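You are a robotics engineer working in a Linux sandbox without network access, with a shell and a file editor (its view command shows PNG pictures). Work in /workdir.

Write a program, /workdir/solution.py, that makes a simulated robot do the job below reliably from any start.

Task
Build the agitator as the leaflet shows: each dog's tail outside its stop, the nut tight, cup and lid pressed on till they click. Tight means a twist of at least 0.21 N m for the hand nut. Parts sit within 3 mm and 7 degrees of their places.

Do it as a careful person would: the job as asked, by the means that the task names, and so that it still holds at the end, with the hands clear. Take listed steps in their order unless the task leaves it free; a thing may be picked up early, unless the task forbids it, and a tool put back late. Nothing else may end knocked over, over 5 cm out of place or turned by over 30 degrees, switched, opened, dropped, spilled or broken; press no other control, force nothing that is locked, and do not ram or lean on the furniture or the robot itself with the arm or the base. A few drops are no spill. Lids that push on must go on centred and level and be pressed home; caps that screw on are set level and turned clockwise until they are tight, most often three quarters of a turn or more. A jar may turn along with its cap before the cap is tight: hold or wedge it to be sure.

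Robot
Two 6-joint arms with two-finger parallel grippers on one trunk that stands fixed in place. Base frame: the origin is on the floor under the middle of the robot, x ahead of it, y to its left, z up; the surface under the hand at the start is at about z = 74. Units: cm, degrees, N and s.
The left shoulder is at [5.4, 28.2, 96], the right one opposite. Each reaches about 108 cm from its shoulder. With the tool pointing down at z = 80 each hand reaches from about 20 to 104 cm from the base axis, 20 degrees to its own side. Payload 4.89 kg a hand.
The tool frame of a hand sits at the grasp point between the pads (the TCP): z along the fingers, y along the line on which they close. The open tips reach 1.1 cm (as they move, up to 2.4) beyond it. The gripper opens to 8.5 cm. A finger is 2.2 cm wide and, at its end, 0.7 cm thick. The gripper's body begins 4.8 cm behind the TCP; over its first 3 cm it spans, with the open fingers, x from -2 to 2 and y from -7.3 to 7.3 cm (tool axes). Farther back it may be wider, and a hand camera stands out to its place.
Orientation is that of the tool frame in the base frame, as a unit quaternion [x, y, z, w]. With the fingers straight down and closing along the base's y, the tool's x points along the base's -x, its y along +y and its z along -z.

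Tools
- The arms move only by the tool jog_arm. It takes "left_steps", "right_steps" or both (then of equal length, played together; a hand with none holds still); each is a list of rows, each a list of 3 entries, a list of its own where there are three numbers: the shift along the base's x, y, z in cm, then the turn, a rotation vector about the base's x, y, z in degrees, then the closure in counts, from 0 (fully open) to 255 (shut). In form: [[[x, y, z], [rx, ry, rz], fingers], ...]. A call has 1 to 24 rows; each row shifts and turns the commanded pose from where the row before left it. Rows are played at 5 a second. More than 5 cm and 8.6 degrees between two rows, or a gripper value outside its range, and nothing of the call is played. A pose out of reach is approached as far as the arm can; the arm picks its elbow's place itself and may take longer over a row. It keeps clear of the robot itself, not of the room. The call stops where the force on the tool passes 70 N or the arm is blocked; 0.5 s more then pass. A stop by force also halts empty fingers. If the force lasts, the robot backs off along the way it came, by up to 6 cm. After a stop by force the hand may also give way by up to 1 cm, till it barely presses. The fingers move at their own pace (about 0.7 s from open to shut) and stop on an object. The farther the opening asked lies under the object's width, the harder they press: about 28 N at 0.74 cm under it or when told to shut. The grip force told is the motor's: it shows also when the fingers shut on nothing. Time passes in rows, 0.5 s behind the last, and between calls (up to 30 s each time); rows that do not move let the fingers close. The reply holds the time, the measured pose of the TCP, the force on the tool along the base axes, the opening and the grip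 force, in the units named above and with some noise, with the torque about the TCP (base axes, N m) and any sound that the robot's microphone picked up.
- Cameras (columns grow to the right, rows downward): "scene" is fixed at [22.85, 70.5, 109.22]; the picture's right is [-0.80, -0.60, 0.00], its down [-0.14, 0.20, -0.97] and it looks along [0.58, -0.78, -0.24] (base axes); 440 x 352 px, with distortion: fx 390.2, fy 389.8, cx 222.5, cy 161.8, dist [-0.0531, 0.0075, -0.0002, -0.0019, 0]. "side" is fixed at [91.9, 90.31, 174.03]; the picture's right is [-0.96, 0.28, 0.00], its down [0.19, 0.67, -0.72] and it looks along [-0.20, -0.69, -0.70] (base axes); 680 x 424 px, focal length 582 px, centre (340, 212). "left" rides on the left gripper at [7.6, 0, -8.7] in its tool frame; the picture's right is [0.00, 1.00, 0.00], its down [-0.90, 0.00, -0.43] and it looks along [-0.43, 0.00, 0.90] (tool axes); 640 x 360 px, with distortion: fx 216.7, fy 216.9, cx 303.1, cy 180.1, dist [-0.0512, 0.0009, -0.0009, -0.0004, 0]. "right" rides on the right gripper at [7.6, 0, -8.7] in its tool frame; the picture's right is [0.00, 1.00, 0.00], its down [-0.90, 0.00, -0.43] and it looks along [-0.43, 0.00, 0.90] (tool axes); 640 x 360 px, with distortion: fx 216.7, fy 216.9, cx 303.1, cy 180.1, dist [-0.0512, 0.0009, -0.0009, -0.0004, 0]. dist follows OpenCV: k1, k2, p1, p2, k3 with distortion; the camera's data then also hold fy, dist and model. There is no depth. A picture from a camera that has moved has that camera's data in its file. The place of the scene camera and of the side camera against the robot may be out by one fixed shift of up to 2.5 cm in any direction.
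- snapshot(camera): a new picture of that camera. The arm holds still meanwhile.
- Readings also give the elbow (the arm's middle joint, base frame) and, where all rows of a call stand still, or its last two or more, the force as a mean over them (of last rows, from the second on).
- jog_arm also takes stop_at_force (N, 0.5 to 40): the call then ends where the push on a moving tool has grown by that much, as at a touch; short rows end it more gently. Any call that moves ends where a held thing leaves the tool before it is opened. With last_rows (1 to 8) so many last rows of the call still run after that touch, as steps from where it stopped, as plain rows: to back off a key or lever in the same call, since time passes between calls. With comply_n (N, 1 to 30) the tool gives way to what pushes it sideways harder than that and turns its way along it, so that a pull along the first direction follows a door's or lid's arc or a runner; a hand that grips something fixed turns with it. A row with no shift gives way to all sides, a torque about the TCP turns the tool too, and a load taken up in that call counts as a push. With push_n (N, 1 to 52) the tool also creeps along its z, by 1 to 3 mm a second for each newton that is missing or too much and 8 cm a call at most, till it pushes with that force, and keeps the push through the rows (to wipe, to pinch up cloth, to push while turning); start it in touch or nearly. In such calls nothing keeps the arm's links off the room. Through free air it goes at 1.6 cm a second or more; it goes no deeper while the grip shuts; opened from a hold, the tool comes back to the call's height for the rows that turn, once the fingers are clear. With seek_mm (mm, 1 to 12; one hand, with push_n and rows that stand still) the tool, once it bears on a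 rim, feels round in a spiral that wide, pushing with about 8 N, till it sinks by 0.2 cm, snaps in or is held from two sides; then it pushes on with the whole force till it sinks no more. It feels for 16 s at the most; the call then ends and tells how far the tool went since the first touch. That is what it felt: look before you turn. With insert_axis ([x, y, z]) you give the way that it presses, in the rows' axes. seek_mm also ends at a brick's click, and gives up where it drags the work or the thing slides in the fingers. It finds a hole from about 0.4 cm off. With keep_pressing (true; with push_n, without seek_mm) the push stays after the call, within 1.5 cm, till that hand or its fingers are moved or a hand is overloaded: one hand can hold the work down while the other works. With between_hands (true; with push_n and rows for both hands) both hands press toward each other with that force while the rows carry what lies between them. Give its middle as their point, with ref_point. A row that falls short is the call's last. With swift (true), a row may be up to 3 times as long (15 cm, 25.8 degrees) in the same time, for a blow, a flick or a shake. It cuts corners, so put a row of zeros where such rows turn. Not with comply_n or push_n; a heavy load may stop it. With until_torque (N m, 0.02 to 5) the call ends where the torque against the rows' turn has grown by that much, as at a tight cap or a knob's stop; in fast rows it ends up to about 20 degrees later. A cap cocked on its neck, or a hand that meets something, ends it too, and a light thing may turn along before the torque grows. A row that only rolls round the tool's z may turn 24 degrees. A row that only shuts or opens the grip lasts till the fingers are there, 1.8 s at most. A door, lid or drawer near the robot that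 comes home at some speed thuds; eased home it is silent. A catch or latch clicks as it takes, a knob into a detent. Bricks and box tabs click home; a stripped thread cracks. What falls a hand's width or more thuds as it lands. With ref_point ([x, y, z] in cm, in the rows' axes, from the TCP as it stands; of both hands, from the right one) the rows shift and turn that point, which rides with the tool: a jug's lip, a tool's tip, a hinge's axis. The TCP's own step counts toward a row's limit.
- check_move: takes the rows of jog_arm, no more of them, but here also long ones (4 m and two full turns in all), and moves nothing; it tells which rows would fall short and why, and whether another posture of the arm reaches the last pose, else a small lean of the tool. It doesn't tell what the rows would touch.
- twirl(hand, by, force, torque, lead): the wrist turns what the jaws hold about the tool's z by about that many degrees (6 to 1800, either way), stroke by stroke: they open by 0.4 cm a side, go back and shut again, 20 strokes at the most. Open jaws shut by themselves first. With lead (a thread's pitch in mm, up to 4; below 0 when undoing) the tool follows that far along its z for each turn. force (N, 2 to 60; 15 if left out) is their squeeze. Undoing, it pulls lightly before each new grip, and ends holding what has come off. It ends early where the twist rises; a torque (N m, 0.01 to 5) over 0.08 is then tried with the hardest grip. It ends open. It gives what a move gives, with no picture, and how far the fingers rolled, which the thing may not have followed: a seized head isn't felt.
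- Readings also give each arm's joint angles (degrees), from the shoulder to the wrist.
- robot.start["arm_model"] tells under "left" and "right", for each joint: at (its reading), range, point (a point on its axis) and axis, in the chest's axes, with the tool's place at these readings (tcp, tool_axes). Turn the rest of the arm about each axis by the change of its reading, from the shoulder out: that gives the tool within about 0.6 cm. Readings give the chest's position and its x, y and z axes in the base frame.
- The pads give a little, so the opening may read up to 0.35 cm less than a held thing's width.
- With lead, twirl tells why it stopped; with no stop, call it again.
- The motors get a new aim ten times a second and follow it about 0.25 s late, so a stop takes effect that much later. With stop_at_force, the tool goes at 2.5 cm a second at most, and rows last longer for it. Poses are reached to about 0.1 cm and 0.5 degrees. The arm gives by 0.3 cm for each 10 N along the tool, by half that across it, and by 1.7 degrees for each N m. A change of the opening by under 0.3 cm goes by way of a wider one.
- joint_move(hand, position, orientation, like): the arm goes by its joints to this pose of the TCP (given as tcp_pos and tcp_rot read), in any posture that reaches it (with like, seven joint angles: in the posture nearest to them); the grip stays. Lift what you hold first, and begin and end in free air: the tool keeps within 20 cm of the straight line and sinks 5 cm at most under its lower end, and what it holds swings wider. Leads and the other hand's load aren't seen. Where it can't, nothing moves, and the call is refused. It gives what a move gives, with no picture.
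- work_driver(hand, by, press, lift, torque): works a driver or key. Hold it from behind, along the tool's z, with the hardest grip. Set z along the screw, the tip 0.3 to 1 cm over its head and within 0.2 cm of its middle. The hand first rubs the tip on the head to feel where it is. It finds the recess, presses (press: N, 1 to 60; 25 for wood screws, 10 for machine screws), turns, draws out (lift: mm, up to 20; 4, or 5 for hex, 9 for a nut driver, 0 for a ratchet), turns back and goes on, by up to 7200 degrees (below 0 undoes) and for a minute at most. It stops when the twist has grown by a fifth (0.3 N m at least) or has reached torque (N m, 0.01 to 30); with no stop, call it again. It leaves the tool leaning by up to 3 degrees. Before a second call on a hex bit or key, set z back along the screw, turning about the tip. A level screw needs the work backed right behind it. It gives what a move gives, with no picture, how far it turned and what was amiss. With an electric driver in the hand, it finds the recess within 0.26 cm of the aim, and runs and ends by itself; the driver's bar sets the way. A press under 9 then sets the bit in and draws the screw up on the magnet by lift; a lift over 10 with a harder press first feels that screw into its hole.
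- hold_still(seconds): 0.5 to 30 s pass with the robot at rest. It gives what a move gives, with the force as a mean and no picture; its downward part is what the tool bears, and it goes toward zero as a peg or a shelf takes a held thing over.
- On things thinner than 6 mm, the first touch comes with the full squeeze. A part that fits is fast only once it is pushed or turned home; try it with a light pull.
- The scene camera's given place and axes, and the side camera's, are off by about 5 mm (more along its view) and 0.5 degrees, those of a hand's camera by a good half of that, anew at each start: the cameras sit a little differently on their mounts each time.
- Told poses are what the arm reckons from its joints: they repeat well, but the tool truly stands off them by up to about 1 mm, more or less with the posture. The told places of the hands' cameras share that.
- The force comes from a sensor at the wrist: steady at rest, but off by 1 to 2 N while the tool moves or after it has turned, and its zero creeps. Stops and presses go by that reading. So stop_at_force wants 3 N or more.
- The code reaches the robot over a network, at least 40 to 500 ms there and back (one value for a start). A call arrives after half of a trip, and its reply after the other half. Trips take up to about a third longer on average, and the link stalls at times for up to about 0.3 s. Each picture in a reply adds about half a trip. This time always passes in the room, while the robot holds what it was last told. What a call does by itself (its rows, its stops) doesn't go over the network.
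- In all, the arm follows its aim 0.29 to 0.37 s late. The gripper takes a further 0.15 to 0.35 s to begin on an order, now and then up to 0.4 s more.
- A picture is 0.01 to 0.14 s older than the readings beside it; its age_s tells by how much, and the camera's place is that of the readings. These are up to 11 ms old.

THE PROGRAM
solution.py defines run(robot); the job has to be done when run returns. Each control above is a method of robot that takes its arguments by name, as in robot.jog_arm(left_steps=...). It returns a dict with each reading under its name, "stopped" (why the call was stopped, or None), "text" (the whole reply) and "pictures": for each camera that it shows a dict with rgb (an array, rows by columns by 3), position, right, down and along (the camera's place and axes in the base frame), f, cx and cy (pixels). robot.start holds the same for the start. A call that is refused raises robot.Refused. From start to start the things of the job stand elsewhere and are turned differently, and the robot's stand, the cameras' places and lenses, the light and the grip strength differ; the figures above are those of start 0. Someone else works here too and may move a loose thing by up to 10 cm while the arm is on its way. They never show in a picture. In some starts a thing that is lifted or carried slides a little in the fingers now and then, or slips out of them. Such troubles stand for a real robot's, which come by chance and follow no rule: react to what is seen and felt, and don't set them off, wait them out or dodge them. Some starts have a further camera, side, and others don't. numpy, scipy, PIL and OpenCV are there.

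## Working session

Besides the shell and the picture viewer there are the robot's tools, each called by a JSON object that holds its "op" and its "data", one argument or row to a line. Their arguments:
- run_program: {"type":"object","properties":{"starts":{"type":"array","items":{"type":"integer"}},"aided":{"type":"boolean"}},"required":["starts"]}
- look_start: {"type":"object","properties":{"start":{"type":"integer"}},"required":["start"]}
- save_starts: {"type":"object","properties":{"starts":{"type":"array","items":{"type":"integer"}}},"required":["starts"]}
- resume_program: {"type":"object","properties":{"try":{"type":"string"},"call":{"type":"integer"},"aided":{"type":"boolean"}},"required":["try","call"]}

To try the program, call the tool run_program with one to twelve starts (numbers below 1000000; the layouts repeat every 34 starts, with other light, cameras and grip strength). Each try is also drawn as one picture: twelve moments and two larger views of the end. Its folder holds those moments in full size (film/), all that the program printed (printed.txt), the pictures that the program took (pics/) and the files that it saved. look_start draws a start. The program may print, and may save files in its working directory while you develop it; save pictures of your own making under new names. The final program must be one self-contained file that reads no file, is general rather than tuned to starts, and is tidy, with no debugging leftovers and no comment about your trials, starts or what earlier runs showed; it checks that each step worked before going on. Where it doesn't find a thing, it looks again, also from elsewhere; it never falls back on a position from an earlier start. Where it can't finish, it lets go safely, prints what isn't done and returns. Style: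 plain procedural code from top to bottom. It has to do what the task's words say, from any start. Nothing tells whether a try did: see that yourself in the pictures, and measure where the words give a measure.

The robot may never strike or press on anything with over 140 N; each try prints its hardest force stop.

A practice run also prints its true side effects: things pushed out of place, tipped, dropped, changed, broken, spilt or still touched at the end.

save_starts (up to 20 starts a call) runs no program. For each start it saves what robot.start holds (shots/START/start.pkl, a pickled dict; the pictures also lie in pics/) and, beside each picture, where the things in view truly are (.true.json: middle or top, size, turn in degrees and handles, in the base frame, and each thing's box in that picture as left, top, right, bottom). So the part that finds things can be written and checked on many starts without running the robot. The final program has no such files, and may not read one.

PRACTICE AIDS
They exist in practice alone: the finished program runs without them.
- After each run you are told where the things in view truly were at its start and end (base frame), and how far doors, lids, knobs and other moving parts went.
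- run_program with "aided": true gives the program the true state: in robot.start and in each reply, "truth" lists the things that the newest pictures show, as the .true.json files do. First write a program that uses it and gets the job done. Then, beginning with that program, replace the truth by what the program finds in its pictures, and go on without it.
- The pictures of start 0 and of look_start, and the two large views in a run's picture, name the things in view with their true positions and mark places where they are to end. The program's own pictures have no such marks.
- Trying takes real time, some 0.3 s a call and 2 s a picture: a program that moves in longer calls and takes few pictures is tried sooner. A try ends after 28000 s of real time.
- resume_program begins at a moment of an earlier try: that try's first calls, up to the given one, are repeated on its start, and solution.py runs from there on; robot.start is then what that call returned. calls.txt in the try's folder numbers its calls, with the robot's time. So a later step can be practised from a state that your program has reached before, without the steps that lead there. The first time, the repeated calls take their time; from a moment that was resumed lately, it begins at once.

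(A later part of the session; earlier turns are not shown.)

View /workdir/x.png

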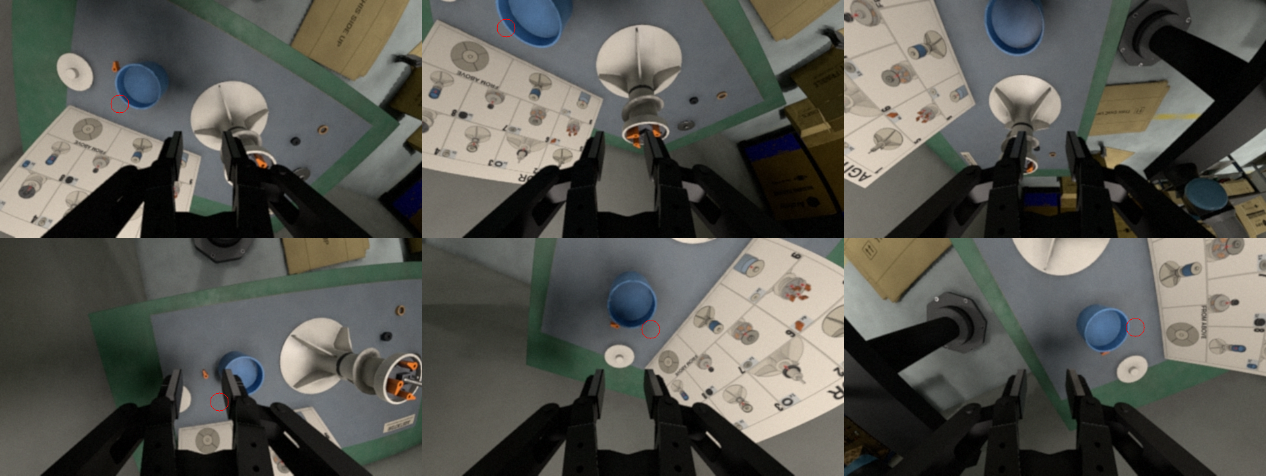

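```bash
cd /workdir && wc -l src/* && cat src/a_model.py src/b_vision.py
```

```text
  190 src/a_model.py
  261 src/b_vision.py
  253 src/c_arm.py
  169 src/d_plan.py
  325 src/e_find.py
  366 src/f_steps.py
   73 src/g_run.py
 1637 total
"""Builds the agitator: ring, auger, cam, four dogs, disc, nut, cup and lid."""
import itertools
from collections import namedtuple

import cv2
import numpy as np
from scipy.spatial.transform import Rotation

UP = np.array([0.0, 0.0, 1.0])
FLIP = np.diag([-1.0, 1.0, -1.0])
HANDS = ("left", "right")
state = {}


class Trouble(Exception):
    """A step did not work."""


# ---------------------------------------------------------------- geometry

def turn(vector):
    return Rotation.from_rotvec(vector, degrees=True).as_matrix()


def turn_z(angle):
    c, s = np.cos(np.radians(angle)), np.sin(np.radians(angle))
    return np.array([[c, -s, 0.0], [s, c, 0.0], [0.0, 0.0, 1.0]])


def turn_vector(matrix):
    return Rotation.from_matrix(matrix).as_rotvec(degrees=True)


def wrap(angle, period=360.0):
    return (angle + period / 2) % period - period / 2


def bearing(vector):
    return float(np.degrees(np.arctan2(vector[1], vector[0])))


def flat_distance(a, b):
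    return float(np.hypot(a[0] - b[0], a[1] - b[1]))


def yaw_of(matrix):
    return bearing([matrix[0, 0] + matrix[1, 1], matrix[1, 0] - matrix[0, 1]])


def tilt_of(matrix):
    """What is left of a rotation without its yaw."""
    return matrix @ turn_z(-yaw_of(matrix))


def tool_rotation(heading, lean):
    """Fingers down, their tips leaning towards the heading; the camera is then behind them."""
    return turn_z(heading) @ turn([0.0, -lean, 0.0]) @ FLIP


# ---------------------------------------------------------------- shapes (cm)

def circle(radius, x=0.0, y=0.0, start=0.0, end=360.0):
    """Points of an outline and their outward normals; a radius below 0 makes a hole."""
    count = int(np.clip(abs(radius) * 20, 10, 72))
    angles = np.radians(np.linspace(start, end, count, endpoint=False))
    normals = np.stack([np.cos(angles), np.sin(angles)], 1)
    return np.array([x, y]) + abs(radius) * normals, np.sign(radius) * normals


def polyline(corners, spacing=0.25):
    points, normals = [], []
    for a, b in zip(np.array(corners[:-1]), np.array(corners[1:])):
        length = np.linalg.norm(b - a)
        count = int(length / spacing) + 2
        points.append(np.linspace(a, b, count))
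        normals.append(np.tile([(b - a)[1] / length, -(b - a)[0] / length], (count, 1)))
    return np.vstack(points), np.vstack(normals)


def square(half):
    corners = [(half, half), (-half, half), (-half, -half), (half, -half), (half, half)]
    return polyline(corners if half > 0 else corners[::-1])


def quarters(points):
    return [np.array(points) @ turn_z(90 * k).T for k in range(4)]


STUD_TOP, PIN_RADIUS, PIN_TOP, PLATE_TOP, DOG_HEIGHT, TAIL_ANGLE = 23.8, 2.6, 1.55, 0.4, 1.8, 67.0
PINS = quarters([PIN_RADIUS, 0.0, 0.0])
HEAD = circle(0.6, start=48, end=325)
TAIL = polyline([(0.45, -0.42), (1.78, -0.155), (1.78, 0.155), (0.45, 0.42)], 0.2)
DOG_SOLIDS = [(x, 0, 0, r, 0, DOG_HEIGHT) for x, r in ((0, 0.6), (0.7, 0.36), (1.2, 0.26), (1.6, 0.18))]
FINS = [line @ turn_z(45).T for side in (-0.25, 0.25)
        for ends in ([(3.4, side, 8.53), (5.8, side, 6.29)], [(6.3, side, 5.87), (10.2, side, 2.93)])
        for line in quarters(ends + [(0.03, side, 0)])]

# walls: (outline, top or None, bottom or None); lines: straight edges (end, end, side from which they show);
# solids, and bulk that the camera can see past: upright tubes (x, y, inner radius, outer radius, bottom, top);
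# lie: for a part that has fallen over, its own kind, and how that is turned and shifted
SHAPES = {
    "base": dict(
        walls=[(circle(11.18), 0.45, None), (circle(3.0), 9.6, None), (circle(1.69), 18.85, 9.6),
               (square(0.68), 20.2, 19.1), (circle(0.385), 23.65, 20.25)],
        lines=FINS,
        solids=[(0, 0, 0, 11.18, 0, 0.45), (0, 0, 0, 3.0, 0, 9.6), (0, 0, 0, 1.69, 9.6, 18.85),
                (0, 0, 0, 0.68, 18.85, 20.2), (0, 0, 0, 0.385, 20.2, 23.8)],
        bulk=[(0, 0, 0, r, 0, top) for r, top in ((10.5, 0.6), (9.5, 0.9), (8, 1.3), (6.5, 2.2), (5, 4.5), (1.69, 19.1))]),
    "ring": dict(
        walls=[(circle(2.88), 0.85, 0.0), (circle(-1.81), 0.85, 0.0)],
        solids=[(0, 0, 1.81, 2.88, 0, 0.85)]),
    "auger": dict(
        walls=[(circle(4.38), 9.65, 8.2), (circle(-4.0), 9.65, 8.5), (circle(-1.73), 8.5, None)],
        solids=[(0, 0, 4.0, 4.38, 8.5, 9.65), (0, 0, 1.73, 4.38, 8.2, 8.5), (0, 0, 1.73, 3.3, 0, 8.2)],
        bulk=[(0, 0, 0, 4.55, 0, 8.0)]),
    "cam": dict(
        walls=[(circle(3.79), PLATE_TOP, 0.0), (square(1.045), 1.4, PLATE_TOP), (square(-0.74), 1.4, None)]
        + [(circle(0.19, x, y), PIN_TOP, PLATE_TOP) for x, y, _ in PINS],
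        solids=[(0, 0, 0, 3.79, 0, PLATE_TOP), (0, 0, 0, 1.045, PLATE_TOP, 1.4)]
        + [(x, y, 0, 0.19, PLATE_TOP, PIN_TOP) for x, y, _ in PINS]),
    "dog": dict(
        walls=[((np.vstack([HEAD[0], TAIL[0]]), np.vstack([HEAD[1], TAIL[1]])), DOG_HEIGHT, 0.0),
               (circle(-0.245), DOG_HEIGHT, None), (circle(-0.35), None, 0.0)],
        solids=DOG_SOLIDS),
    "upturned dog": dict(
        lie=("dog", turn([180, 0, 0]), (0, 0, DOG_HEIGHT)), solids=DOG_SOLIDS),
    "lying dog": dict(
        lie=("dog", turn([0, 14.5, 0]) @ turn([-90, 0, 0]), (0, -DOG_HEIGHT / 2, 0.6)),
        solids=[(x, y, 0, 0.6, 0, top) for x, top in ((0, 1.2), (1.2, 0.8)) for y in (-0.4, 0.4)]),
    "disc": dict(
        walls=[(circle(3.69), 1.0, None), (circle(1.25), 2.15, 1.0), (circle(-0.41), 2.18, None)],
        solids=[(0, 0, 0, 3.69, 0.7, 1.0), (0, 0, 0, 1.25, 1.0, 2.15)]),
    "nut": dict(
        walls=[(circle(1.39), 1.5, 0.4), (circle(-0.41), 1.55, None)],
        solids=[(0, 0, 0, 1.39, 0.4, 1.5)]),
    "cup": dict(
        walls=[(circle(4.73), 8.45, 0.0), (circle(-4.41), 8.45, 5.4)],
        solids=[(0, 0, 4.41, 4.73, 0, 8.45), (0, 0, 0, 4.73, 5.0, 5.4)]),
    "lid": dict(
        walls=[(circle(4.745), 0.88, None), (circle(1.3), 2.3, 0.88)],
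        solids=[(0, 0, 0, 4.745, 0.5, 0.88), (0, 0, 0, 1.3, 0.88, 2.3)]),
    "rest": dict(
        walls=[(circle(1.47), 0.75, 0.0), (circle(-1.0), 0.75, 0.0)],
        solids=[(0, 0, 0, 1.47, 0, 0.75)]),
    "leaflet": dict(
        walls=[], solids=[],
        lines=[np.array(ends + [UP]) for ends in ([(0, -21, 0), (0, 21, 0)], [(0, -21, 0), (9.65, -21, 26.5)],
                                                  [(0, 21, 0), (9.65, 21, 26.5)])]),
}


def new_thing(kind, position, yaw=0.0):
    """A thing's position is the middle of its underside; a dog's x axis runs along its tail."""
    state["named"] = state.get("named", 0) + 1
    return dict(name=state["named"], kind=kind, pos=np.array(position, float), rot=turn_z(yaw), place="table")


def own_kind(kind):
    return kind.split()[-1]


def as_modelled(thing):
    """A part that has fallen over, as its own kind with the pose of that."""
    if "lie" not in SHAPES[thing["kind"]]:
        return thing
    kind, rotation, offset = SHAPES[thing["kind"]]["lie"]
    return dict(thing, kind=kind, pos=thing["pos"] + thing["rot"] @ offset, rot=thing["rot"] @ rotation)


def radius_of(kind):
    return max([np.hypot(x, y) + outer for x, y, _, outer, _, _ in SHAPES[kind]["solids"]], default=0.0)


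def fingertip(width):
    """How far the fingertips stand beyond the TCP at this opening."""
    return float(np.sqrt(33.05 - (width / 2 - 0.57) ** 2) - 3.29)


def gripper_pieces(width):
    """Convex pieces of the gripper: a polygon in the tool's y and z, and a half width along x."""
    a, t = width / 2, fingertip(width)
    knee_y, knee_z = 6.3 + 0.07 * width, -6.3 - 0.28 * width
    side = [([(a, t), (a + 0.72, t), (a + 0.72, t - 3.75), (a, t - 3.75)], 1.1),
            ([(a + 0.7, t - 0.65), (a + 1.1, t - 0.65), (a + 1.15, t - 1.5), (a + 0.7, t - 1.5)], 0.75),
            ([(a + 0.7, t - 1.5), (a + 1.15, t - 1.5), (a + 1.4, t - 4.2), (a + 0.7, t - 4.2)], 1.3),
            ([(a + 0.1, t - 3.9), (a + 1.3, t - 4.0), (a + 3.1, t - 4.7), (a + 3.1, t - 5.4), (a + 0.1, t - 5.0)], 1.2),
            ([(a + 0.1, t - 4.9), (a + 1.3, t - 4.9), (2.0, -7.7), (0.7, -7.7)], 1.95),
            ([(a + 3.1, t - 4.9), (a + 1.5, t - 5.0), (knee_y - 2.2, knee_z), (knee_y, knee_z)], 1.0)]
    pieces = [(np.array(corners) * [sign, 1], half) for corners, half in side for sign in (1, -1)]
    return pieces + [(np.array([(-3.0, -5.9), (3.0, -5.9), (3.6, -8.0), (-3.6, -8.0)]), 3.2)]


# ---------------------------------------------------------------- pictures

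def slopes(image):
    """The strength of the edges in an image, and their direction as a vector at twice its angle."""
    gx, gy = (np.atleast_3d(cv2.Sobel(image, -1, *order, scale=0.125)) for order in ((1, 0), (0, 1)))
    return (gx * gx + gy * gy).sum(2), np.dstack([(gx * gx - gy * gy).sum(2), 2 * (gx * gy).sum(2)])


def edge_data(image):
    power, grain = slopes(image)
    noise = float(np.median(power)) + 0.05
    return dict(image=image, grain=grain / (power + 8 * noise)[..., None], noise=np.sqrt(noise))


def make_view(picture, hand):
    image = cv2.GaussianBlur(picture["rgb"].astype(np.float32), (0, 0), 0.7)
    view = dict(edge_data(image), hand=hand, lens=picture, tool=tool_pose(hand), width=opening(hand),
                pos=np.array(picture["position"], float),
                rot=np.array([picture["right"], picture["down"], picture["along"]], float).T)
    view["free"] = finger_mask(view)
    unclipped = image[image.max(2) < 250]
    white = np.median(unclipped[unclipped.sum(1) >= np.percentile(unclipped.sum(1), 92)], axis=0)
    view["orange"] = dict(view, **edge_data(image[..., 0] - image[..., 2] * (white[0] / white[2])))
    return view


def suited(view, group):
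    """The dogs stand out best where only the orange of a picture is kept."""
    return view["orange"] if own_kind(group[0]["kind"]) == "dog" else view


def camera_pose(view):
    error = state["camera_error"][view["hand"]]
    return view["pos"] + view["rot"] @ error[:3], view["rot"] @ turn(error[3:])


def to_pixels(view, local):
    lens = view["lens"]
    depth = np.maximum(local[..., 2], 0.5)
    x, y = np.clip(local[..., 0] / depth, -2.3, 2.3), np.clip(local[..., 1] / depth, -1.4, 1.4)
    k1, k2, p1, p2, k3 = map(float, lens.get("dist", [0] * 5))
    r = x * x + y * y
    scale = 1 + r * (k1 + r * (k2 + r * k3))
    return np.stack([lens["f"] * (x * scale + 2 * p1 * x * y + p2 * (r + 2 * x * x)) + lens["cx"],
                     lens.get("fy", lens["f"]) * (y * scale + p1 * (r + 2 * y * y) + 2 * p2 * x * y) + lens["cy"]], -1)


def project(view, points):
    position, rotation = camera_pose(view)
    return to_pixels(view, (points - position) @ rotation)


def sample(image, pixels, method=cv2.INTER_LINEAR):
    return cv2.remap(image, pixels.astype(np.float32), None, method)


def finger_mask(view):
    """1 where the picture shows the room, 0 on the gripper and at the border."""
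    position, rotation = view["tool"]
    free = np.zeros(view["image"].shape[:2], np.uint8)
    free[1:-1, 1:-1] = 1
    for corners, half in gripper_pieces(view["width"]):
        points = np.array([(x, y, z) for x in (-half, half) for y, z in corners])
        pixels = project(view, position + points @ rotation.T)
        cv2.fillConvexPoly(free, cv2.convexHull(np.round(pixels).astype(np.int32)), 0)
    return cv2.erode(free, np.ones((7, 7), np.uint8)).astype(np.float32)


def model_edges(kind, eye):
    """Points and directions of the edges that face an eye, in the thing's own frame."""
    points, directions = [], []

    def add_line(a, b, spacing):
        count = int(np.clip(np.linalg.norm(b - a) / spacing, 2, 20))
        points.append(a + np.outer((np.arange(count) + 1) / (count + 1), b - a))
        directions.append(np.tile((b - a) / np.linalg.norm(b - a), (count, 1)))

    for (outline, normals), top, bottom in SHAPES[kind]["walls"]:
        facing = ((eye[:2] - outline) * normals).sum(1)
        along = np.stack([-normals[:, 1], normals[:, 0], 0 * facing], 1)
        for height, side in ((top, 1), (bottom, -1)):
            if height is not None:
                shown = (facing > 0) | (side * (eye[2] - height) > 0)
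                points.append(np.insert(outline[shown], 2, height, axis=1))
                directions.append(along[shown])
        if None not in (top, bottom):
            for i in np.flatnonzero((facing > 0) != np.roll(facing > 0, 1)):
                spot = outline[i] + (outline[i - 1] - outline[i]) * facing[i] / (facing[i] - facing[i - 1])
                add_line(np.append(spot, bottom), np.append(spot, top), 0.3)
    for a, b, side in SHAPES[kind].get("lines", []):
        if (eye - a) @ side > 0:
            add_line(a, b, 0.8)
    return np.vstack(points), np.vstack(directions)


def hidden(points, eye, things):
    """Which points lie behind one of the things."""
    result = np.zeros(len(points), bool)
    for thing in map(as_modelled, things):
        start = (points - thing["pos"]) @ thing["rot"]
        ray = (eye - points) @ thing["rot"]
        rise = np.where(abs(ray[:, 2]) < 1e-6, 1e-6, ray[:, 2])
        for x, y, inner, outer, bottom, top in SHAPES[thing["kind"]]["solids"]:
            ends = np.clip([(bottom + 0.03 - start[:, 2]) / rise, (top - 0.03 - start[:, 2]) / rise], 0, 1)
            enter, leave = ends.min(0), ends.max(0)
            offset = start[:, :2] - (x, y)
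            nearest = np.clip(-(offset * ray[:, :2]).sum(1) / (ray[:, :2] ** 2).sum(1).clip(1e-9), enter, leave)
            radii = [np.hypot(*(offset + s[:, None] * ray[:, :2]).T) for s in (nearest, enter, leave)]
            result |= (leave > enter) & (radii[0] < outer - 0.04) & (np.maximum(*radii[1:]) > inner + 0.04)
    return result


def visible_edges(view, group):
    """The edges of a group of things that a view should show, in the base frame."""
    eye = camera_pose(view)[0]
    points, directions = [], []
    for thing in map(as_modelled, group):
        p, d = model_edges(thing["kind"], (eye - thing["pos"]) @ thing["rot"])
        points.append(thing["pos"] + p @ thing["rot"].T)
        directions.append(d @ thing["rot"].T)
    points, directions = np.vstack(points), np.vstack(directions)
    others = [t for t in state["things"] if all(t["name"] != g["name"] for g in group)]
    shown = sample(view["free"], project(view, points)[None])[0] > 0.9
    shown &= ~hidden(points, eye, list(group) + others)
    return points[shown], directions[shown]


def pixel_normals(view, points, directions):
    pixels = project(view, points)
    along = project(view, points + 0.02 * directions) - pixels
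    along /= np.linalg.norm(along, axis=1).clip(1e-9)[:, None]
    return pixels, np.stack([-along[:, 1], along[:, 0]], 1)


def find_edges(view, pixels, normals, reach):
    """How far along each normal the best edge lies (pixels), and how clear it is (0 to 1)."""
    steps = np.arange(-reach - 1, reach + 1.01, 0.25)
    line = pixels[:, None] + steps[None, :, None] * normals[:, None]
    along = normals[:, None, ::-1] * [1, -1]
    profile = np.atleast_3d(sum(sample(view["image"], line + k * along, cv2.INTER_CUBIC) for k in (-0.9, 0, 0.9)) / 3)
    slope = np.linalg.norm(profile[:, 4:] - profile[:, :-4], axis=2)
    steps = steps[3:-3]
    peaks = (slope[:, 1:-1] >= slope[:, 2:]) & (slope[:, 1:-1] >= slope[:, :-2])
    merit = np.sqrt(slope[:, 1:-1]) * peaks * np.exp(-0.5 * (steps / reach) ** 2)
    best, rows = merit.argmax(1), np.arange(len(pixels))
    before, peak, after = (slope[rows, best + k] for k in range(3))
    offsets = steps[best] + 0.25 * np.clip(0.5 * (before - after) / np.minimum(before - 2 * peak + after, -1e-6), -1, 1)
    return offsets, (merit.max(1) > 0) * peak ** 3 / (peak ** 3 + (3.5 * view["noise"]) ** 3)


def pivot_of(group):
    """A group turns about its first member, a held part about the place where it is gripped."""
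    return group[0]["pos"] + (group[0]["rot"] @ group[0]["grip"] if group[0]["place"] == "hand" else 0)


def displace(group, change):
    """Shifts (cm) and turns (degrees) a group of things."""
    pivot, rotation = pivot_of(group), turn(change[3:])
    for thing in group:
        thing["pos"] = pivot + change[:3] + rotation @ (thing["pos"] - pivot)
        thing["rot"] = rotation @ thing["rot"]


def moved(group, change):
    """A displaced copy of a group."""
    copy = [dict(thing) for thing in group]
    displace(copy, change)
    return copy


def fit(views, groups, freedom, reaches=(3, 2, 1.5, 1.5), camera_freedom=(0,) * 6):
    """Moves the groups, and the camera on its mount, until their edges lie on those in the views.

    The freedoms are the expected errors: three in cm and three in degrees."""
    spread = np.concatenate([np.tile(freedom, len(groups)), camera_freedom]).astype(float)
    total = np.zeros(len(spread))
    for reach in reaches:
        rows, offsets, clarity = [np.zeros((0, len(spread)))], [[]], [[]]
        for view in views:
            eye, axes = camera_pose(view)
            for k, group in enumerate(groups):
                points, directions = visible_edges(view, group)
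                if len(points) < 6:
                    continue
                pixels, normals = pixel_normals(view, points, directions)
                local = (points - eye) @ axes
                slope = np.stack([((to_pixels(view, local + 0.01 * axis) - pixels) * normals).sum(1) / 0.01
                                  for axis in np.eye(3)], 1)
                row = np.zeros((len(points), len(spread)))
                row[:, 6 * k:6 * k + 3] = slope @ axes.T
                row[:, 6 * k + 3:6 * k + 6] = np.radians(np.cross(points - pivot_of(group), slope @ axes.T))
                row[:, -6:] = np.hstack([-slope, np.radians(np.cross(slope, local))])
                offset, clear = find_edges(suited(view, group), pixels, normals, reach)
                rows.append(row * spread)
                offsets.append(offset)
                clarity.append(clear)
        rows, offsets, clarity = np.vstack(rows), np.concatenate(offsets), np.concatenate(clarity)
        step = np.zeros(len(spread))
        for _ in range(6):
            weights = clarity / (1 + ((offsets - rows @ step) / (0.3 * reach)) ** 2)
            step = np.linalg.solve(rows.T @ (rows * weights[:, None]) + np.eye(len(spread)),
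                                   rows.T @ (weights * offsets) - total)
        total += step
        for k, group in enumerate(groups):
            displace(group, (step * spread)[6 * k:6 * k + 6])
        state["camera_error"][views[0]["hand"]] += (step * spread)[-6:]


def agreement(view, group):
    """The share of a group's expected edges that the view shows, and how many were expected."""
    points, directions = visible_edges(view, group)
    if len(points) < 6:
        return 0.0, 0
    offsets, clarity = find_edges(suited(view, group), *pixel_normals(view, points, directions), 2.5)
    return float(np.mean(clarity * np.exp(-0.5 * (offsets / 0.7) ** 2))), len(points)


def scan(views, group, changes):
    """A rough score for each of many small changes of a group's pose."""
    pivot, score, count = pivot_of(group), np.zeros(len(changes)), 15
    rotations = turn(changes[:, 3:]).transpose(0, 2, 1) if changes[:, 3:].any() else np.eye(3)
    for view in views:
        points, directions = (a[::1 + len(a) // 90] for a in visible_edges(view, group))
        if len(points) < 6:
            continue
        normals = pixel_normals(view, points, directions)[1]
        wanted = np.stack([normals[:, 0] ** 2 - normals[:, 1] ** 2, 2 * normals.prod(1)], 1)
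        eye, axes = camera_pose(view)
        local = (points - pivot) @ (rotations @ axes) + ((pivot - eye + changes[:, :3]) @ axes)[:, None]
        pixels = to_pixels(view, local.astype(np.float32))
        score += ((sample(suited(view, group)["grain"], pixels) * wanted).sum(2) * sample(view["free"], pixels)).sum(1)
        count += len(points)
    return score / count


def level_grid(span, spacing):
    steps = np.arange(-round(span / spacing), round(span / spacing) + 1) * spacing
    return np.array([(x, y, 0, 0, 0, 0) for x in steps for y in steps], float)


def follow(view, group, changes, freedom, tries=1, margin=0.02):
    """Fits a group from where it was expected, and from the likeliest changes if that is clearly better.

    Returns its agreement, and whether one of the changes was taken."""
    score, starts = scan([view], group, changes), [np.zeros(6)]
    scale = np.ptp(changes, axis=0).clip(1e-6)
    for _ in range(tries):
        starts.append(changes[score.argmax()])
        score[np.linalg.norm((changes - starts[-1]) / scale, axis=1) < 0.15] = -1
    results = []
    for start in starts:
        trial = moved(group, start)
        fit([view], [trial], freedom)
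        size = start.any() + 2 * np.linalg.norm(start[:3]) + 0.1 * np.linalg.norm(start[3:])
        results.append((agreement(view, trial)[0] - margin * size, start.any(), trial))
    _, changed, best = max(results, key=lambda result: result[0])
    for thing, found in zip(group, best):
        thing.update(found)
    return agreement(view, group)[0], changed
```

```bash
cd /workdir && cat src/c_arm.py src/d_plan.py
```

```text
# ---------------------------------------------------------------- the arms

def read_arm(start, hand):
    """The lengths of an arm, from the robot's own model."""
    model, chest = start["arm_model"][hand], np.array(start["chest axes"])
    points = start["chest position"] + np.array(model["point"] + [model["tcp"]]) @ chest
    axes = np.array(model["axis"]) @ chest
    knuckle = (points[6] - points[5]) @ axes[5]
    wrist = points[5] + knuckle * axes[5]
    span = sum(np.linalg.norm(np.cross(points[b] - points[a], axes[1])) for a, b in ((1, 3), (3, 4)))
    return dict(root=points[0], span=span, offset=(wrist - points[0]) @ axes[1], knuckle=abs(knuckle),
                tool=np.linalg.norm(points[7] - wrist))


def posture(hand, position, rotation):
    """For a tool pose: the reach to spare (cm), the wrist's roll (degrees) and the wrist's joints."""
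    arm = state["arms"][hand]
    wrist = position - arm["tool"] * rotation[:, 2]
    distance = max(flat_distance(wrist, arm["root"]), 20.0)
    side = turn_z(bearing(wrist - arm["root"]) - np.degrees(np.arcsin(arm["offset"] / distance)))[:, 1]
    out = np.cross(rotation[:, 2], side)
    out /= np.linalg.norm(out)
    knuckle = wrist - arm["knuckle"] * out
    bend = knuckle - arm["offset"] * side
    roll = bearing([-out @ rotation[:, 0], -out @ rotation[:, 1]])
    return arm["span"] - np.linalg.norm(bend - arm["root"]), roll, np.array([wrist, knuckle, bend])


def spare_reach(hand, position, rotation):
    spare, roll, _ = posture(hand, position, rotation)
    return spare if abs(roll) < 160 else -1.0


def outward(hand, position):
    return bearing(position - state["arms"][hand]["root"])


def within_reach(hand, position, rotation):
    """A position on the way, drawn in towards the shoulder as far as the arm needs it."""
    for _ in range(5):
        position = position - max(0.0, 0.6 - posture(hand, position, rotation)[0]) * turn_z(outward(hand, position))[:, 0]
    return position


def unwrapped(hand, position, heading):
    """A heading as the wrist reaches it: within half a turn of straight out."""
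    return outward(hand, position) + wrap(heading - outward(hand, position))


def other_hand(hand):
    return HANDS[hand == "left"]


def tool_pose(hand):
    reading = state["reading"]
    return np.array(reading[hand + "_tcp_pos"], float), Rotation.from_quat(reading[hand + "_tcp_rot"]).as_matrix()


def opening(hand):
    return state["reading"][hand + "_gripper_width"]


def order(name, **arguments):
    """Gives the robot an order and keeps its readings; a held part rides with the tool."""
    try:
        reply = getattr(state["robot"], name)(**arguments)
    except state["robot"].Refused as refusal:
        raise Trouble(f"the robot refused: {refusal}")
    state["heard"] += str(reply.get("heard", ""))
    if "left_tcp_pos" in reply:
        state["reading"] = reply
    if state["held"]:
        hand, part, offset, rotation = state["held"]
        position, axes = tool_pose(hand)
        part["pos"], part["rot"] = position + axes @ offset, axes @ rotation
        if opening(hand) < 0.4 * part["width"]:
            state["held"] = None
            raise Trouble(f"the {part['kind']} slipped out of the fingers")
    return reply


def note_held(hand, part):
    position, axes = tool_pose(hand)
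    state["held"] = (hand, part, (part["pos"] - position) @ axes, axes.T @ part["rot"])
    part["place"] = "hand"


def look(hand):
    return make_view(order("snapshot", camera=hand)["pictures"][hand], hand)


def play(hand, steps, **options):
    """Plays steps (shift, turn); returns why they were stopped, or None."""
    rows = [[np.round(shift, 4).tolist(), np.round(spin, 4).tolist(), state["closure"][hand]] for shift, spin in steps]
    for first in range(0, len(rows), 24):
        reply = order("jog_arm", **{hand + "_steps": rows[first:first + 24]}, **options)
        if "out of reach" in reply["text"]:
            raise Trouble("the arm fell short")
        if reply["stopped"]:
            return reply["stopped"]
    return None


def move(hand, poses, stride=4.0, **options):
    """Goes through the poses in straight lines, turning the way that the wrist's range allows."""
    def heading_and_tilt(position, rotation):
        heading = unwrapped(hand, position, yaw_of(rotation @ FLIP))
        return heading, turn_z(-heading) @ rotation @ FLIP

    path = [tool_pose(hand)]
    for (p0, r0), (p1, r1) in zip(path + poses, poses):
        (h0, t0), (h1, t1) = heading_and_tilt(p0, r0), heading_and_tilt(p1, r1)
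        tilt = turn_vector(t0.T @ t1)
        count = int(max(np.linalg.norm(p1 - p0) / stride, (abs(h1 - h0) + np.linalg.norm(tilt)) / 8.2)) + 1
        for share in np.arange(1, count + 1) / count:
            rotation = turn_z(h0 + share * (h1 - h0)) @ t0 @ turn(share * tilt) @ FLIP
            path.append((within_reach(hand, p0 + share * (p1 - p0), rotation), rotation))
    path[-1] = poses[-1]
    return play(hand, [(p1 - p0, turn_vector(r1 @ r0.T)) for (p0, r0), (p1, r1) in zip(path, path[1:])], **options)


def move_freely(hand, poses, stride=4.0):
    stopped = move(hand, poses, stride)
    if stopped:
        raise Trouble(stopped)


def shift(hand, vector, stride=4.0, **options):
    count = int(np.linalg.norm(vector) / stride) + 1
    return play(hand, [(np.array(vector) / count, np.zeros(3))] * count, **options)


def settle(hand, position, rotation, tolerance=0.04, tries=4):
    """Moves until the readings agree with the pose; the arm itself stops a little off."""
    for attempt in range(tries):
        now, axes = tool_pose(hand)
        if flat_distance(now, position) < tolerance and abs(now[2] - position[2]) < 0.15 \
                and np.linalg.norm(turn_vector(rotation @ axes.T)) < 0.8:
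            return
        gain = 0.7 if attempt else 1.0
        move_freely(hand, [(now + gain * (position - now), turn(gain * turn_vector(rotation @ axes.T)) @ axes)], 2.0)


def ask_opening(hand, width):
    """The fingers go to this width with the next move."""
    state["closure"][hand] = int(np.clip(round((8.52 - width) / 0.0335), 0, 255))


def set_opening(hand, width):
    ask_opening(hand, width)
    play(hand, [(np.zeros(3), np.zeros(3))] * 2)


def free_height():
    """Nothing on the board stands as high as this."""
    return state["board"] + (31.0 if any(thing["kind"] == "cup" for thing in assembly()) else 25.5)


def travel(hand, position, rotation):
    """Takes an empty hand up, across and down to a pose, after the other hand has made room."""
    if state["busy"] == other_hand(hand):
        park(other_hand(hand))
    state["busy"] = hand
    now, axes = tool_pose(hand)
    height = free_height() + 3
    poses = [(np.array([*now[:2], height]), axes)] if now[2] < height - 0.5 else []
    if position[2] < height - 0.5:
        poses.append((np.array([*position[:2], height]), rotation))
    move_freely(hand, poses + [(position, rotation)])


def wall_gap(hand, position, rotation):
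    """How far inside the end of the bench the wrist's joints stay."""
    spot, normal = state["wall"]
    return float(((posture(hand, position, rotation)[2] - spot) @ normal).min())


def park_pose(hand):
    """A pose drawn back and aside from the base, as far as the wall allows."""
    for swing in range(45, -1, -3):
        aside = outward(hand, state["middle"]) + (swing if hand == "left" else -swing)
        position = state["arms"][hand]["root"] + 46 * turn_z(aside)[:, 0]
        position[2] = state["board"] + 36
        if wall_gap(hand, position, tool_rotation(aside, 0)) > 8:
            break
    return position, tool_rotation(aside, 0)


def park(hand):
    state["busy"] = hand
    travel(hand, *state["parks"][hand])
    state["busy"] = None


def note_wall(spot, yaw):
    state["wall"] = (np.array(spot, float), turn_z(yaw)[:, 1])
    state["parks"] = {hand: park_pose(hand) for hand in HANDS}
    state["parked"] = {}
    for hand, pose in state["parks"].items():
        joints = posture(hand, *pose)[2]
        state["parked"][other_hand(hand)] = np.vstack([joints, (joints[0] + state["arms"][hand]["root"]) / 2])[:, :2]


def has_room(hand, position, rotation):
    """Whether the wrist keeps clear of the wall and of the other, parked arm."""
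    joints = np.vstack([posture(hand, position, rotation)[2], position])[:, None, :2]
    return wall_gap(hand, position, rotation) > 3 and np.linalg.norm(joints - state["parked"][hand], axis=2).min() > 16


# ---------------------------------------------------------------- room for the gripper

def gripper_balls(width):
    """Balls (x, y, z, radius) in the tool's frame that stand for the gripper and its camera."""
    key = round(width, 1)
    if key not in state["balls"]:
        balls = [(7.6, y, -8.9, 2.0) for y in (-0.6, 0.6)] + [(5.0, 0, -10.0, 1.8), (0, 0, -11, 4.2), (0, 0, -16, 4.5)]
        balls += [(-4.0, y, z, 1.5) for y in (-1, 1) for z in (-7.3, -9.7)]
        balls += [(x, y, -5.7, 0.9) for x in (-2, -1, 0, 1, 2) for y in (-2, -1, 0, 1, 2)]
        for corners, half in gripper_pieces(key):
            outline = polyline(np.vstack([corners, corners[:1]]), 0.7)[0]
            balls += [(x, y, z, 0) for y, z in np.unique(outline, axis=0) for x in np.linspace(-half, half, int(half * 2) + 3)]
        state["balls"][key] = np.array(balls)
    return state["balls"][key]


def placed_balls(hand, position, rotation, width):
    """The balls of the gripper and of the wrist at a pose, in the base frame."""
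    balls = gripper_balls(width)
    wrist = np.insert(posture(hand, position, rotation)[2], 3, 6.5, axis=1)
    return np.vstack([np.column_stack([position + balls[:, :3] @ rotation.T, balls[:, 3]]), wrist])


def clearance(balls, things):
    """The least gap between the things and balls that have come down from above."""
    centres, radii = balls[:, :3], balls[:, 3]
    least = (centres[:, 2] - radii)[radii > 0].min() - state["board"] - 0.5
    for thing in things:
        if flat_distance(thing["pos"], centres[0]) > (70 if thing["kind"] in ("base", "leaflet") else 30):
            continue
        x, y, z = ((centres - thing["pos"]) @ thing["rot"]).T
        if thing["kind"] == "leaflet":
            slope = (abs(x - 9.65) - 9.65) * 0.94 + z * 0.342
            least = min(least, (np.maximum.reduce([slope, abs(y) - 21, z - 26.5]) - radii).min())
        if thing["kind"] == "base":
            along, across = (abs(x) + abs(y)) * 0.707, abs(abs(x) - abs(y)) * 0.707
            least = min(least, (np.maximum.reduce([across - 0.6, along - 11, 0.6 * along + 0.8 * z - 9]) - radii).min())
        for cx, cy, inner, outer, _, top in SHAPES[thing["kind"]]["solids"] + SHAPES[thing["kind"]].get("bulk", []):
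            radial = np.hypot(x - cx, y - cy)
            beside = np.maximum(radial - outer, inner - radial) if inner else radial - outer
            least = min(least, (np.maximum(beside, z - top) - radii).min())
    return least


# ---------------------------------------------------------------- choosing a grasp

# heading: the tool's against the part's own, None for any; ahead, aside: the part's place from the grip;
# low: the height of the pads' lowest corner on the part; gap: how much wider than its width the fingers open
Way = namedtuple("Way", "heading width low gap ahead aside", defaults=(1.6, 0, 0))
DOG_WAYS = [Way(180 * k + off, 1.2, 1.1, 1.2) for k in (0, 1) for off in (0, -12, 12)]
WAYS = {
    "ring": [Way(None, 5.76, 0.12)],
    "auger": [Way(None, 0.5, 8.65, aside=side * 4.15) for side in (1, -1)],
    "cam": [Way(90 * k, 2.1, 0.9, 0.6) for k in range(4)],
    "dog": DOG_WAYS + [Way(90 * side, 2.38, 1.1, 1.2, aside=side * 0.59) for side in (1, -1)],
    "upturned dog": DOG_WAYS + [Way(90 * side, 2.38, 1.1, 1.2, aside=side * 0.59) for side in (1, -1)],
    "lying dog": [Way(180 * k, 1.8, low, 1.0, 0.3 * (2 * k - 1)) for k in (0, 1) for low in (0.4, 0.8)],
    "disc": [Way(None, 2.56, 1.12)],
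    "nut": [Way(None, 2.76, 0.15)],
    "cup": [Way(None, 0.44, 6.2, 2.0, aside=side * 4.53) for side in (1, -1)],
    "lid": [Way(None, 2.6, 1.05)],
}
TIPPING_WAYS = [Way(90 * side, 2.37, -0.03, 1.2, -0.2, side * 0.58) for side in (1, -1)]
TIP_FROM, TIP_TO = -50, 40
# heights over the board of each part's underside: where it first meets its seat, where it is let go, where it ends
ENTRY = dict(ring=19.1, auger=19.1, cam=20.25, dog=20.65, disc=23.8, nut=23.8, cup=20.15, lid=28.0)
RELEASE = dict(ring=12.7, auger=10.45, cam=19.05, dog=19.45, disc=20.45, nut=23.3, cup=19.6, lid=27.5)
SEAT = dict(RELEASE, ring=9.6, nut=22.65, cup=19.55, lid=27.4)
LEANS = (0, 5, 10, 15, 20, 25, 30, 35, 40, -10, -20, -30, -40)
LET_GO = 0.55


def standing(kind=None, but=None):
    return [thing for thing in state["things"]
            if thing["place"] != "hand" and thing is not but and kind in (None, own_kind(thing["kind"]))]


def loose(kind):
    return [part for part in standing(kind) if part["place"] == "table"]


def the(kind):
    return next(t for t in state["things"] if t["kind"] == kind)


def assembly():
    return [the("base")] + [t for t in state["things"] if t["place"] == "built" and t["kind"] != "base"]


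def grasp_pose(way, lean, spot, heading, tilt=np.eye(3)):
    """The tool's pose for holding a part that stands at a spot."""
    rotation, across = tool_rotation(heading, lean), np.clip(0.03 * lean, -0.8, 0.8)
    touch = turn_z(heading) @ [-way.ahead, -way.aside, way.low + (1.1 - abs(across)) * np.sin(np.radians(abs(lean)))]
    return spot + tilt @ (touch - rotation @ [across, 0, fingertip(way.width)]), tilt @ rotation


def pose_cost(hand, pose, rise, width, things, room):
    """How awkward a pose is that the hand comes down to from so much higher; None if it is impossible."""
    position, rotation = pose
    spare = min(spare_reach(hand, position + lift * UP, rotation) for lift in (0, rise))
    if spare < 0.8 or not has_room(hand, position, rotation):
        return None
    gap = clearance(placed_balls(hand, position, rotation, width), things)
    if gap < 0.25 * room:
        return None
    roll = abs(posture(hand, position, rotation)[1])
    return 4 * max(0, 5 - spare) + 40 * max(0, 1 - gap / room) + 0.03 * roll + 0.2 * max(0, roll - 130)


def best_heading(hand, way, lean, spot, yaws, things, tilt=None):
    """The least cost, and the heading, of holding a part at a spot with one of these yaws.

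    A part that is to be picked up has a tilt; it needs more room."""
    headings = outward(hand, spot) + np.arange(-150, 151, 15) if way.heading is None else np.add(yaws, way.heading)
    tilt, gap, room = (np.eye(3), LET_GO, 0.3) if tilt is None else (tilt, way.gap, 1.2)
    costs = [pose_cost(hand, grasp_pose(way, lean, spot, heading, tilt), max(free_height() - spot[2], 1.0),
                       way.width + gap, things, room) for heading in headings]
    return min([option for option in zip(costs, headings) if option[0] is not None], default=None)


def plan_grasps(part, targets):
    """The best way to take a part to each of the targets (spot, yaws) that it can be taken to."""
    plans, others = {}, standing(but=part)
    for hand, way, lean in itertools.product(state["hands"], WAYS[part["kind"]], LEANS):
        effort = 0.3 * abs(lean) + 0.03 * max(0, abs(lean) - 20) ** 2 + 0.3 * abs(wrap(way.heading or 0, 90))
        if own_kind(part["kind"]) == "dog":
            effort += 15 * (way.aside != 0 or way.low == 0.8)
        if all(key in plans and plans[key]["cost"] < effort for key in targets):
            continue
        pick = best_heading(hand, way, lean, part["pos"], [yaw_of(part["rot"])], others, tilt_of(part["rot"]))
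        for key, (spot, yaws) in targets.items() if pick else []:
            put = best_heading(hand, way, lean, spot, yaws, others)
            if put and (key not in plans or effort + pick[0] + put[0] < plans[key]["cost"]):
                plans[key] = dict(cost=effort + pick[0] + put[0], part=part, hand=hand, way=way, lean=lean,
                                  pick=pick[1], put=put[1], target=key)
    return plans


def target_of(kind, pin, height):
    """Where a part belongs, at a height over the board, and the yaw that it needs (None for any)."""
    base = the("base")
    if kind == "dog":
        cam = the("cam")
        spot, yaw = cam["pos"] + cam["rot"] @ PINS[pin], yaw_of(cam["rot"]) + 90 * pin + TAIL_ANGLE
    else:
        spot, yaw = base["pos"], yaw_of(base["rot"]) if kind == "cam" else None
    return np.array([*spot[:2], base["pos"][2] + height]), yaw


def free_seats(kind):
    seats = {}
    for pin in range(4 if kind == "dog" else 1):
        spot, yaw = target_of(kind, pin, RELEASE[kind])
        if all(flat_distance(spot, thing["pos"]) > 1 for thing in assembly() if thing["kind"] == kind):
            seats[pin] = (spot, [yaw] if kind == "dog" else yaw_of(the("base")["rot"]) + np.arange(0, 360, 90))
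    return seats


def cheapest(plans):
    return min([plan for plan in plans if plan], key=lambda plan: plan["cost"], default=None)


def plan_mounting(parts):
    """Shares the free seats out among the parts and returns the easiest plan of those, or None."""
    seats = free_seats(parts[0]["kind"])
    plans = [plan_grasps(part, seats) for part in parts]
    shares = [[options[pin] for options, pin in zip(plans, pins) if pin in options]
              for pins in itertools.permutations(seats)]
    return cheapest(min(shares, key=lambda share: sum(plan["cost"] - 100 for plan in share)))


def plan_tipping(dogs):
    """The easiest plan to pinch one of the dogs along its length and tip it a quarter turn where it is, or None."""
    plans = []
    for dog, hand, way in itertools.product(dogs, state["hands"], TIPPING_WAYS):
        options = [best_heading(hand, way, lean, dog["pos"], [yaw_of(dog["rot"])], standing(but=dog), np.eye(3))
                   for lean in (TIP_FROM, 0, TIP_TO)]
        if all(options):
            plans.append(dict(cost=2 * sum(cost for cost, _ in options), part=dog, hand=hand, way=way, lean=TIP_FROM))
    return cheapest(plans)


def plan_relay(part, planner):
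    """A plan to stand a part nearer, and turned so that the planner finds it easy to go on from there; or None."""
    targets, plans = {}, []
    for side in (-24, -10, 10, 24):
        spots = [state["middle"] + turn_z(state["forward"]) @ [ahead, side + aside, 0]
                 for ahead in np.linspace(radius_of(part["kind"]) - 15.5, 0, 8) for aside in range(-4, 5, 2)]
        gaps = [min(flat_distance(spot, thing["pos"]) - radius_of(thing["kind"]) for thing in standing(but=part))
                for spot in spots]
        if max(gaps) > radius_of(part["kind"]) + 1.5:
            for yaw in range(0, 360, 30) if own_kind(part["kind"]) == "dog" else [yaw_of(part["rot"])]:
                targets[side, yaw] = (spots[int(np.argmax(gaps))], [yaw])
    things = state["things"]
    for key, plan in plan_grasps(part, targets).items():
        state["things"] = [thing for thing in things if thing is not part]
        onward = planner([dict(part, pos=targets[key][0], rot=turn_z(key[1]))])
        if onward:
            plans.append(dict(plan, spot=targets[key][0], cost=plan["cost"] + onward["cost"]))
    state["things"] = things
    return cheapest(plans)


def upright_hand(spot, swing):
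    """The hand that reaches a spot with the least lean, while it swings so far each way; and that lean."""
    for lean in range(0, 41, 2):
        spare, hand = max((min(spare_reach(hand, spot, tool_rotation(outward(hand, spot) + angle, lean))
                               for angle in (-swing, swing)), hand) for hand in state["hands"])
        if spare > 1.5:
            return hand, lean
    raise Trouble("the base is out of reach")
```

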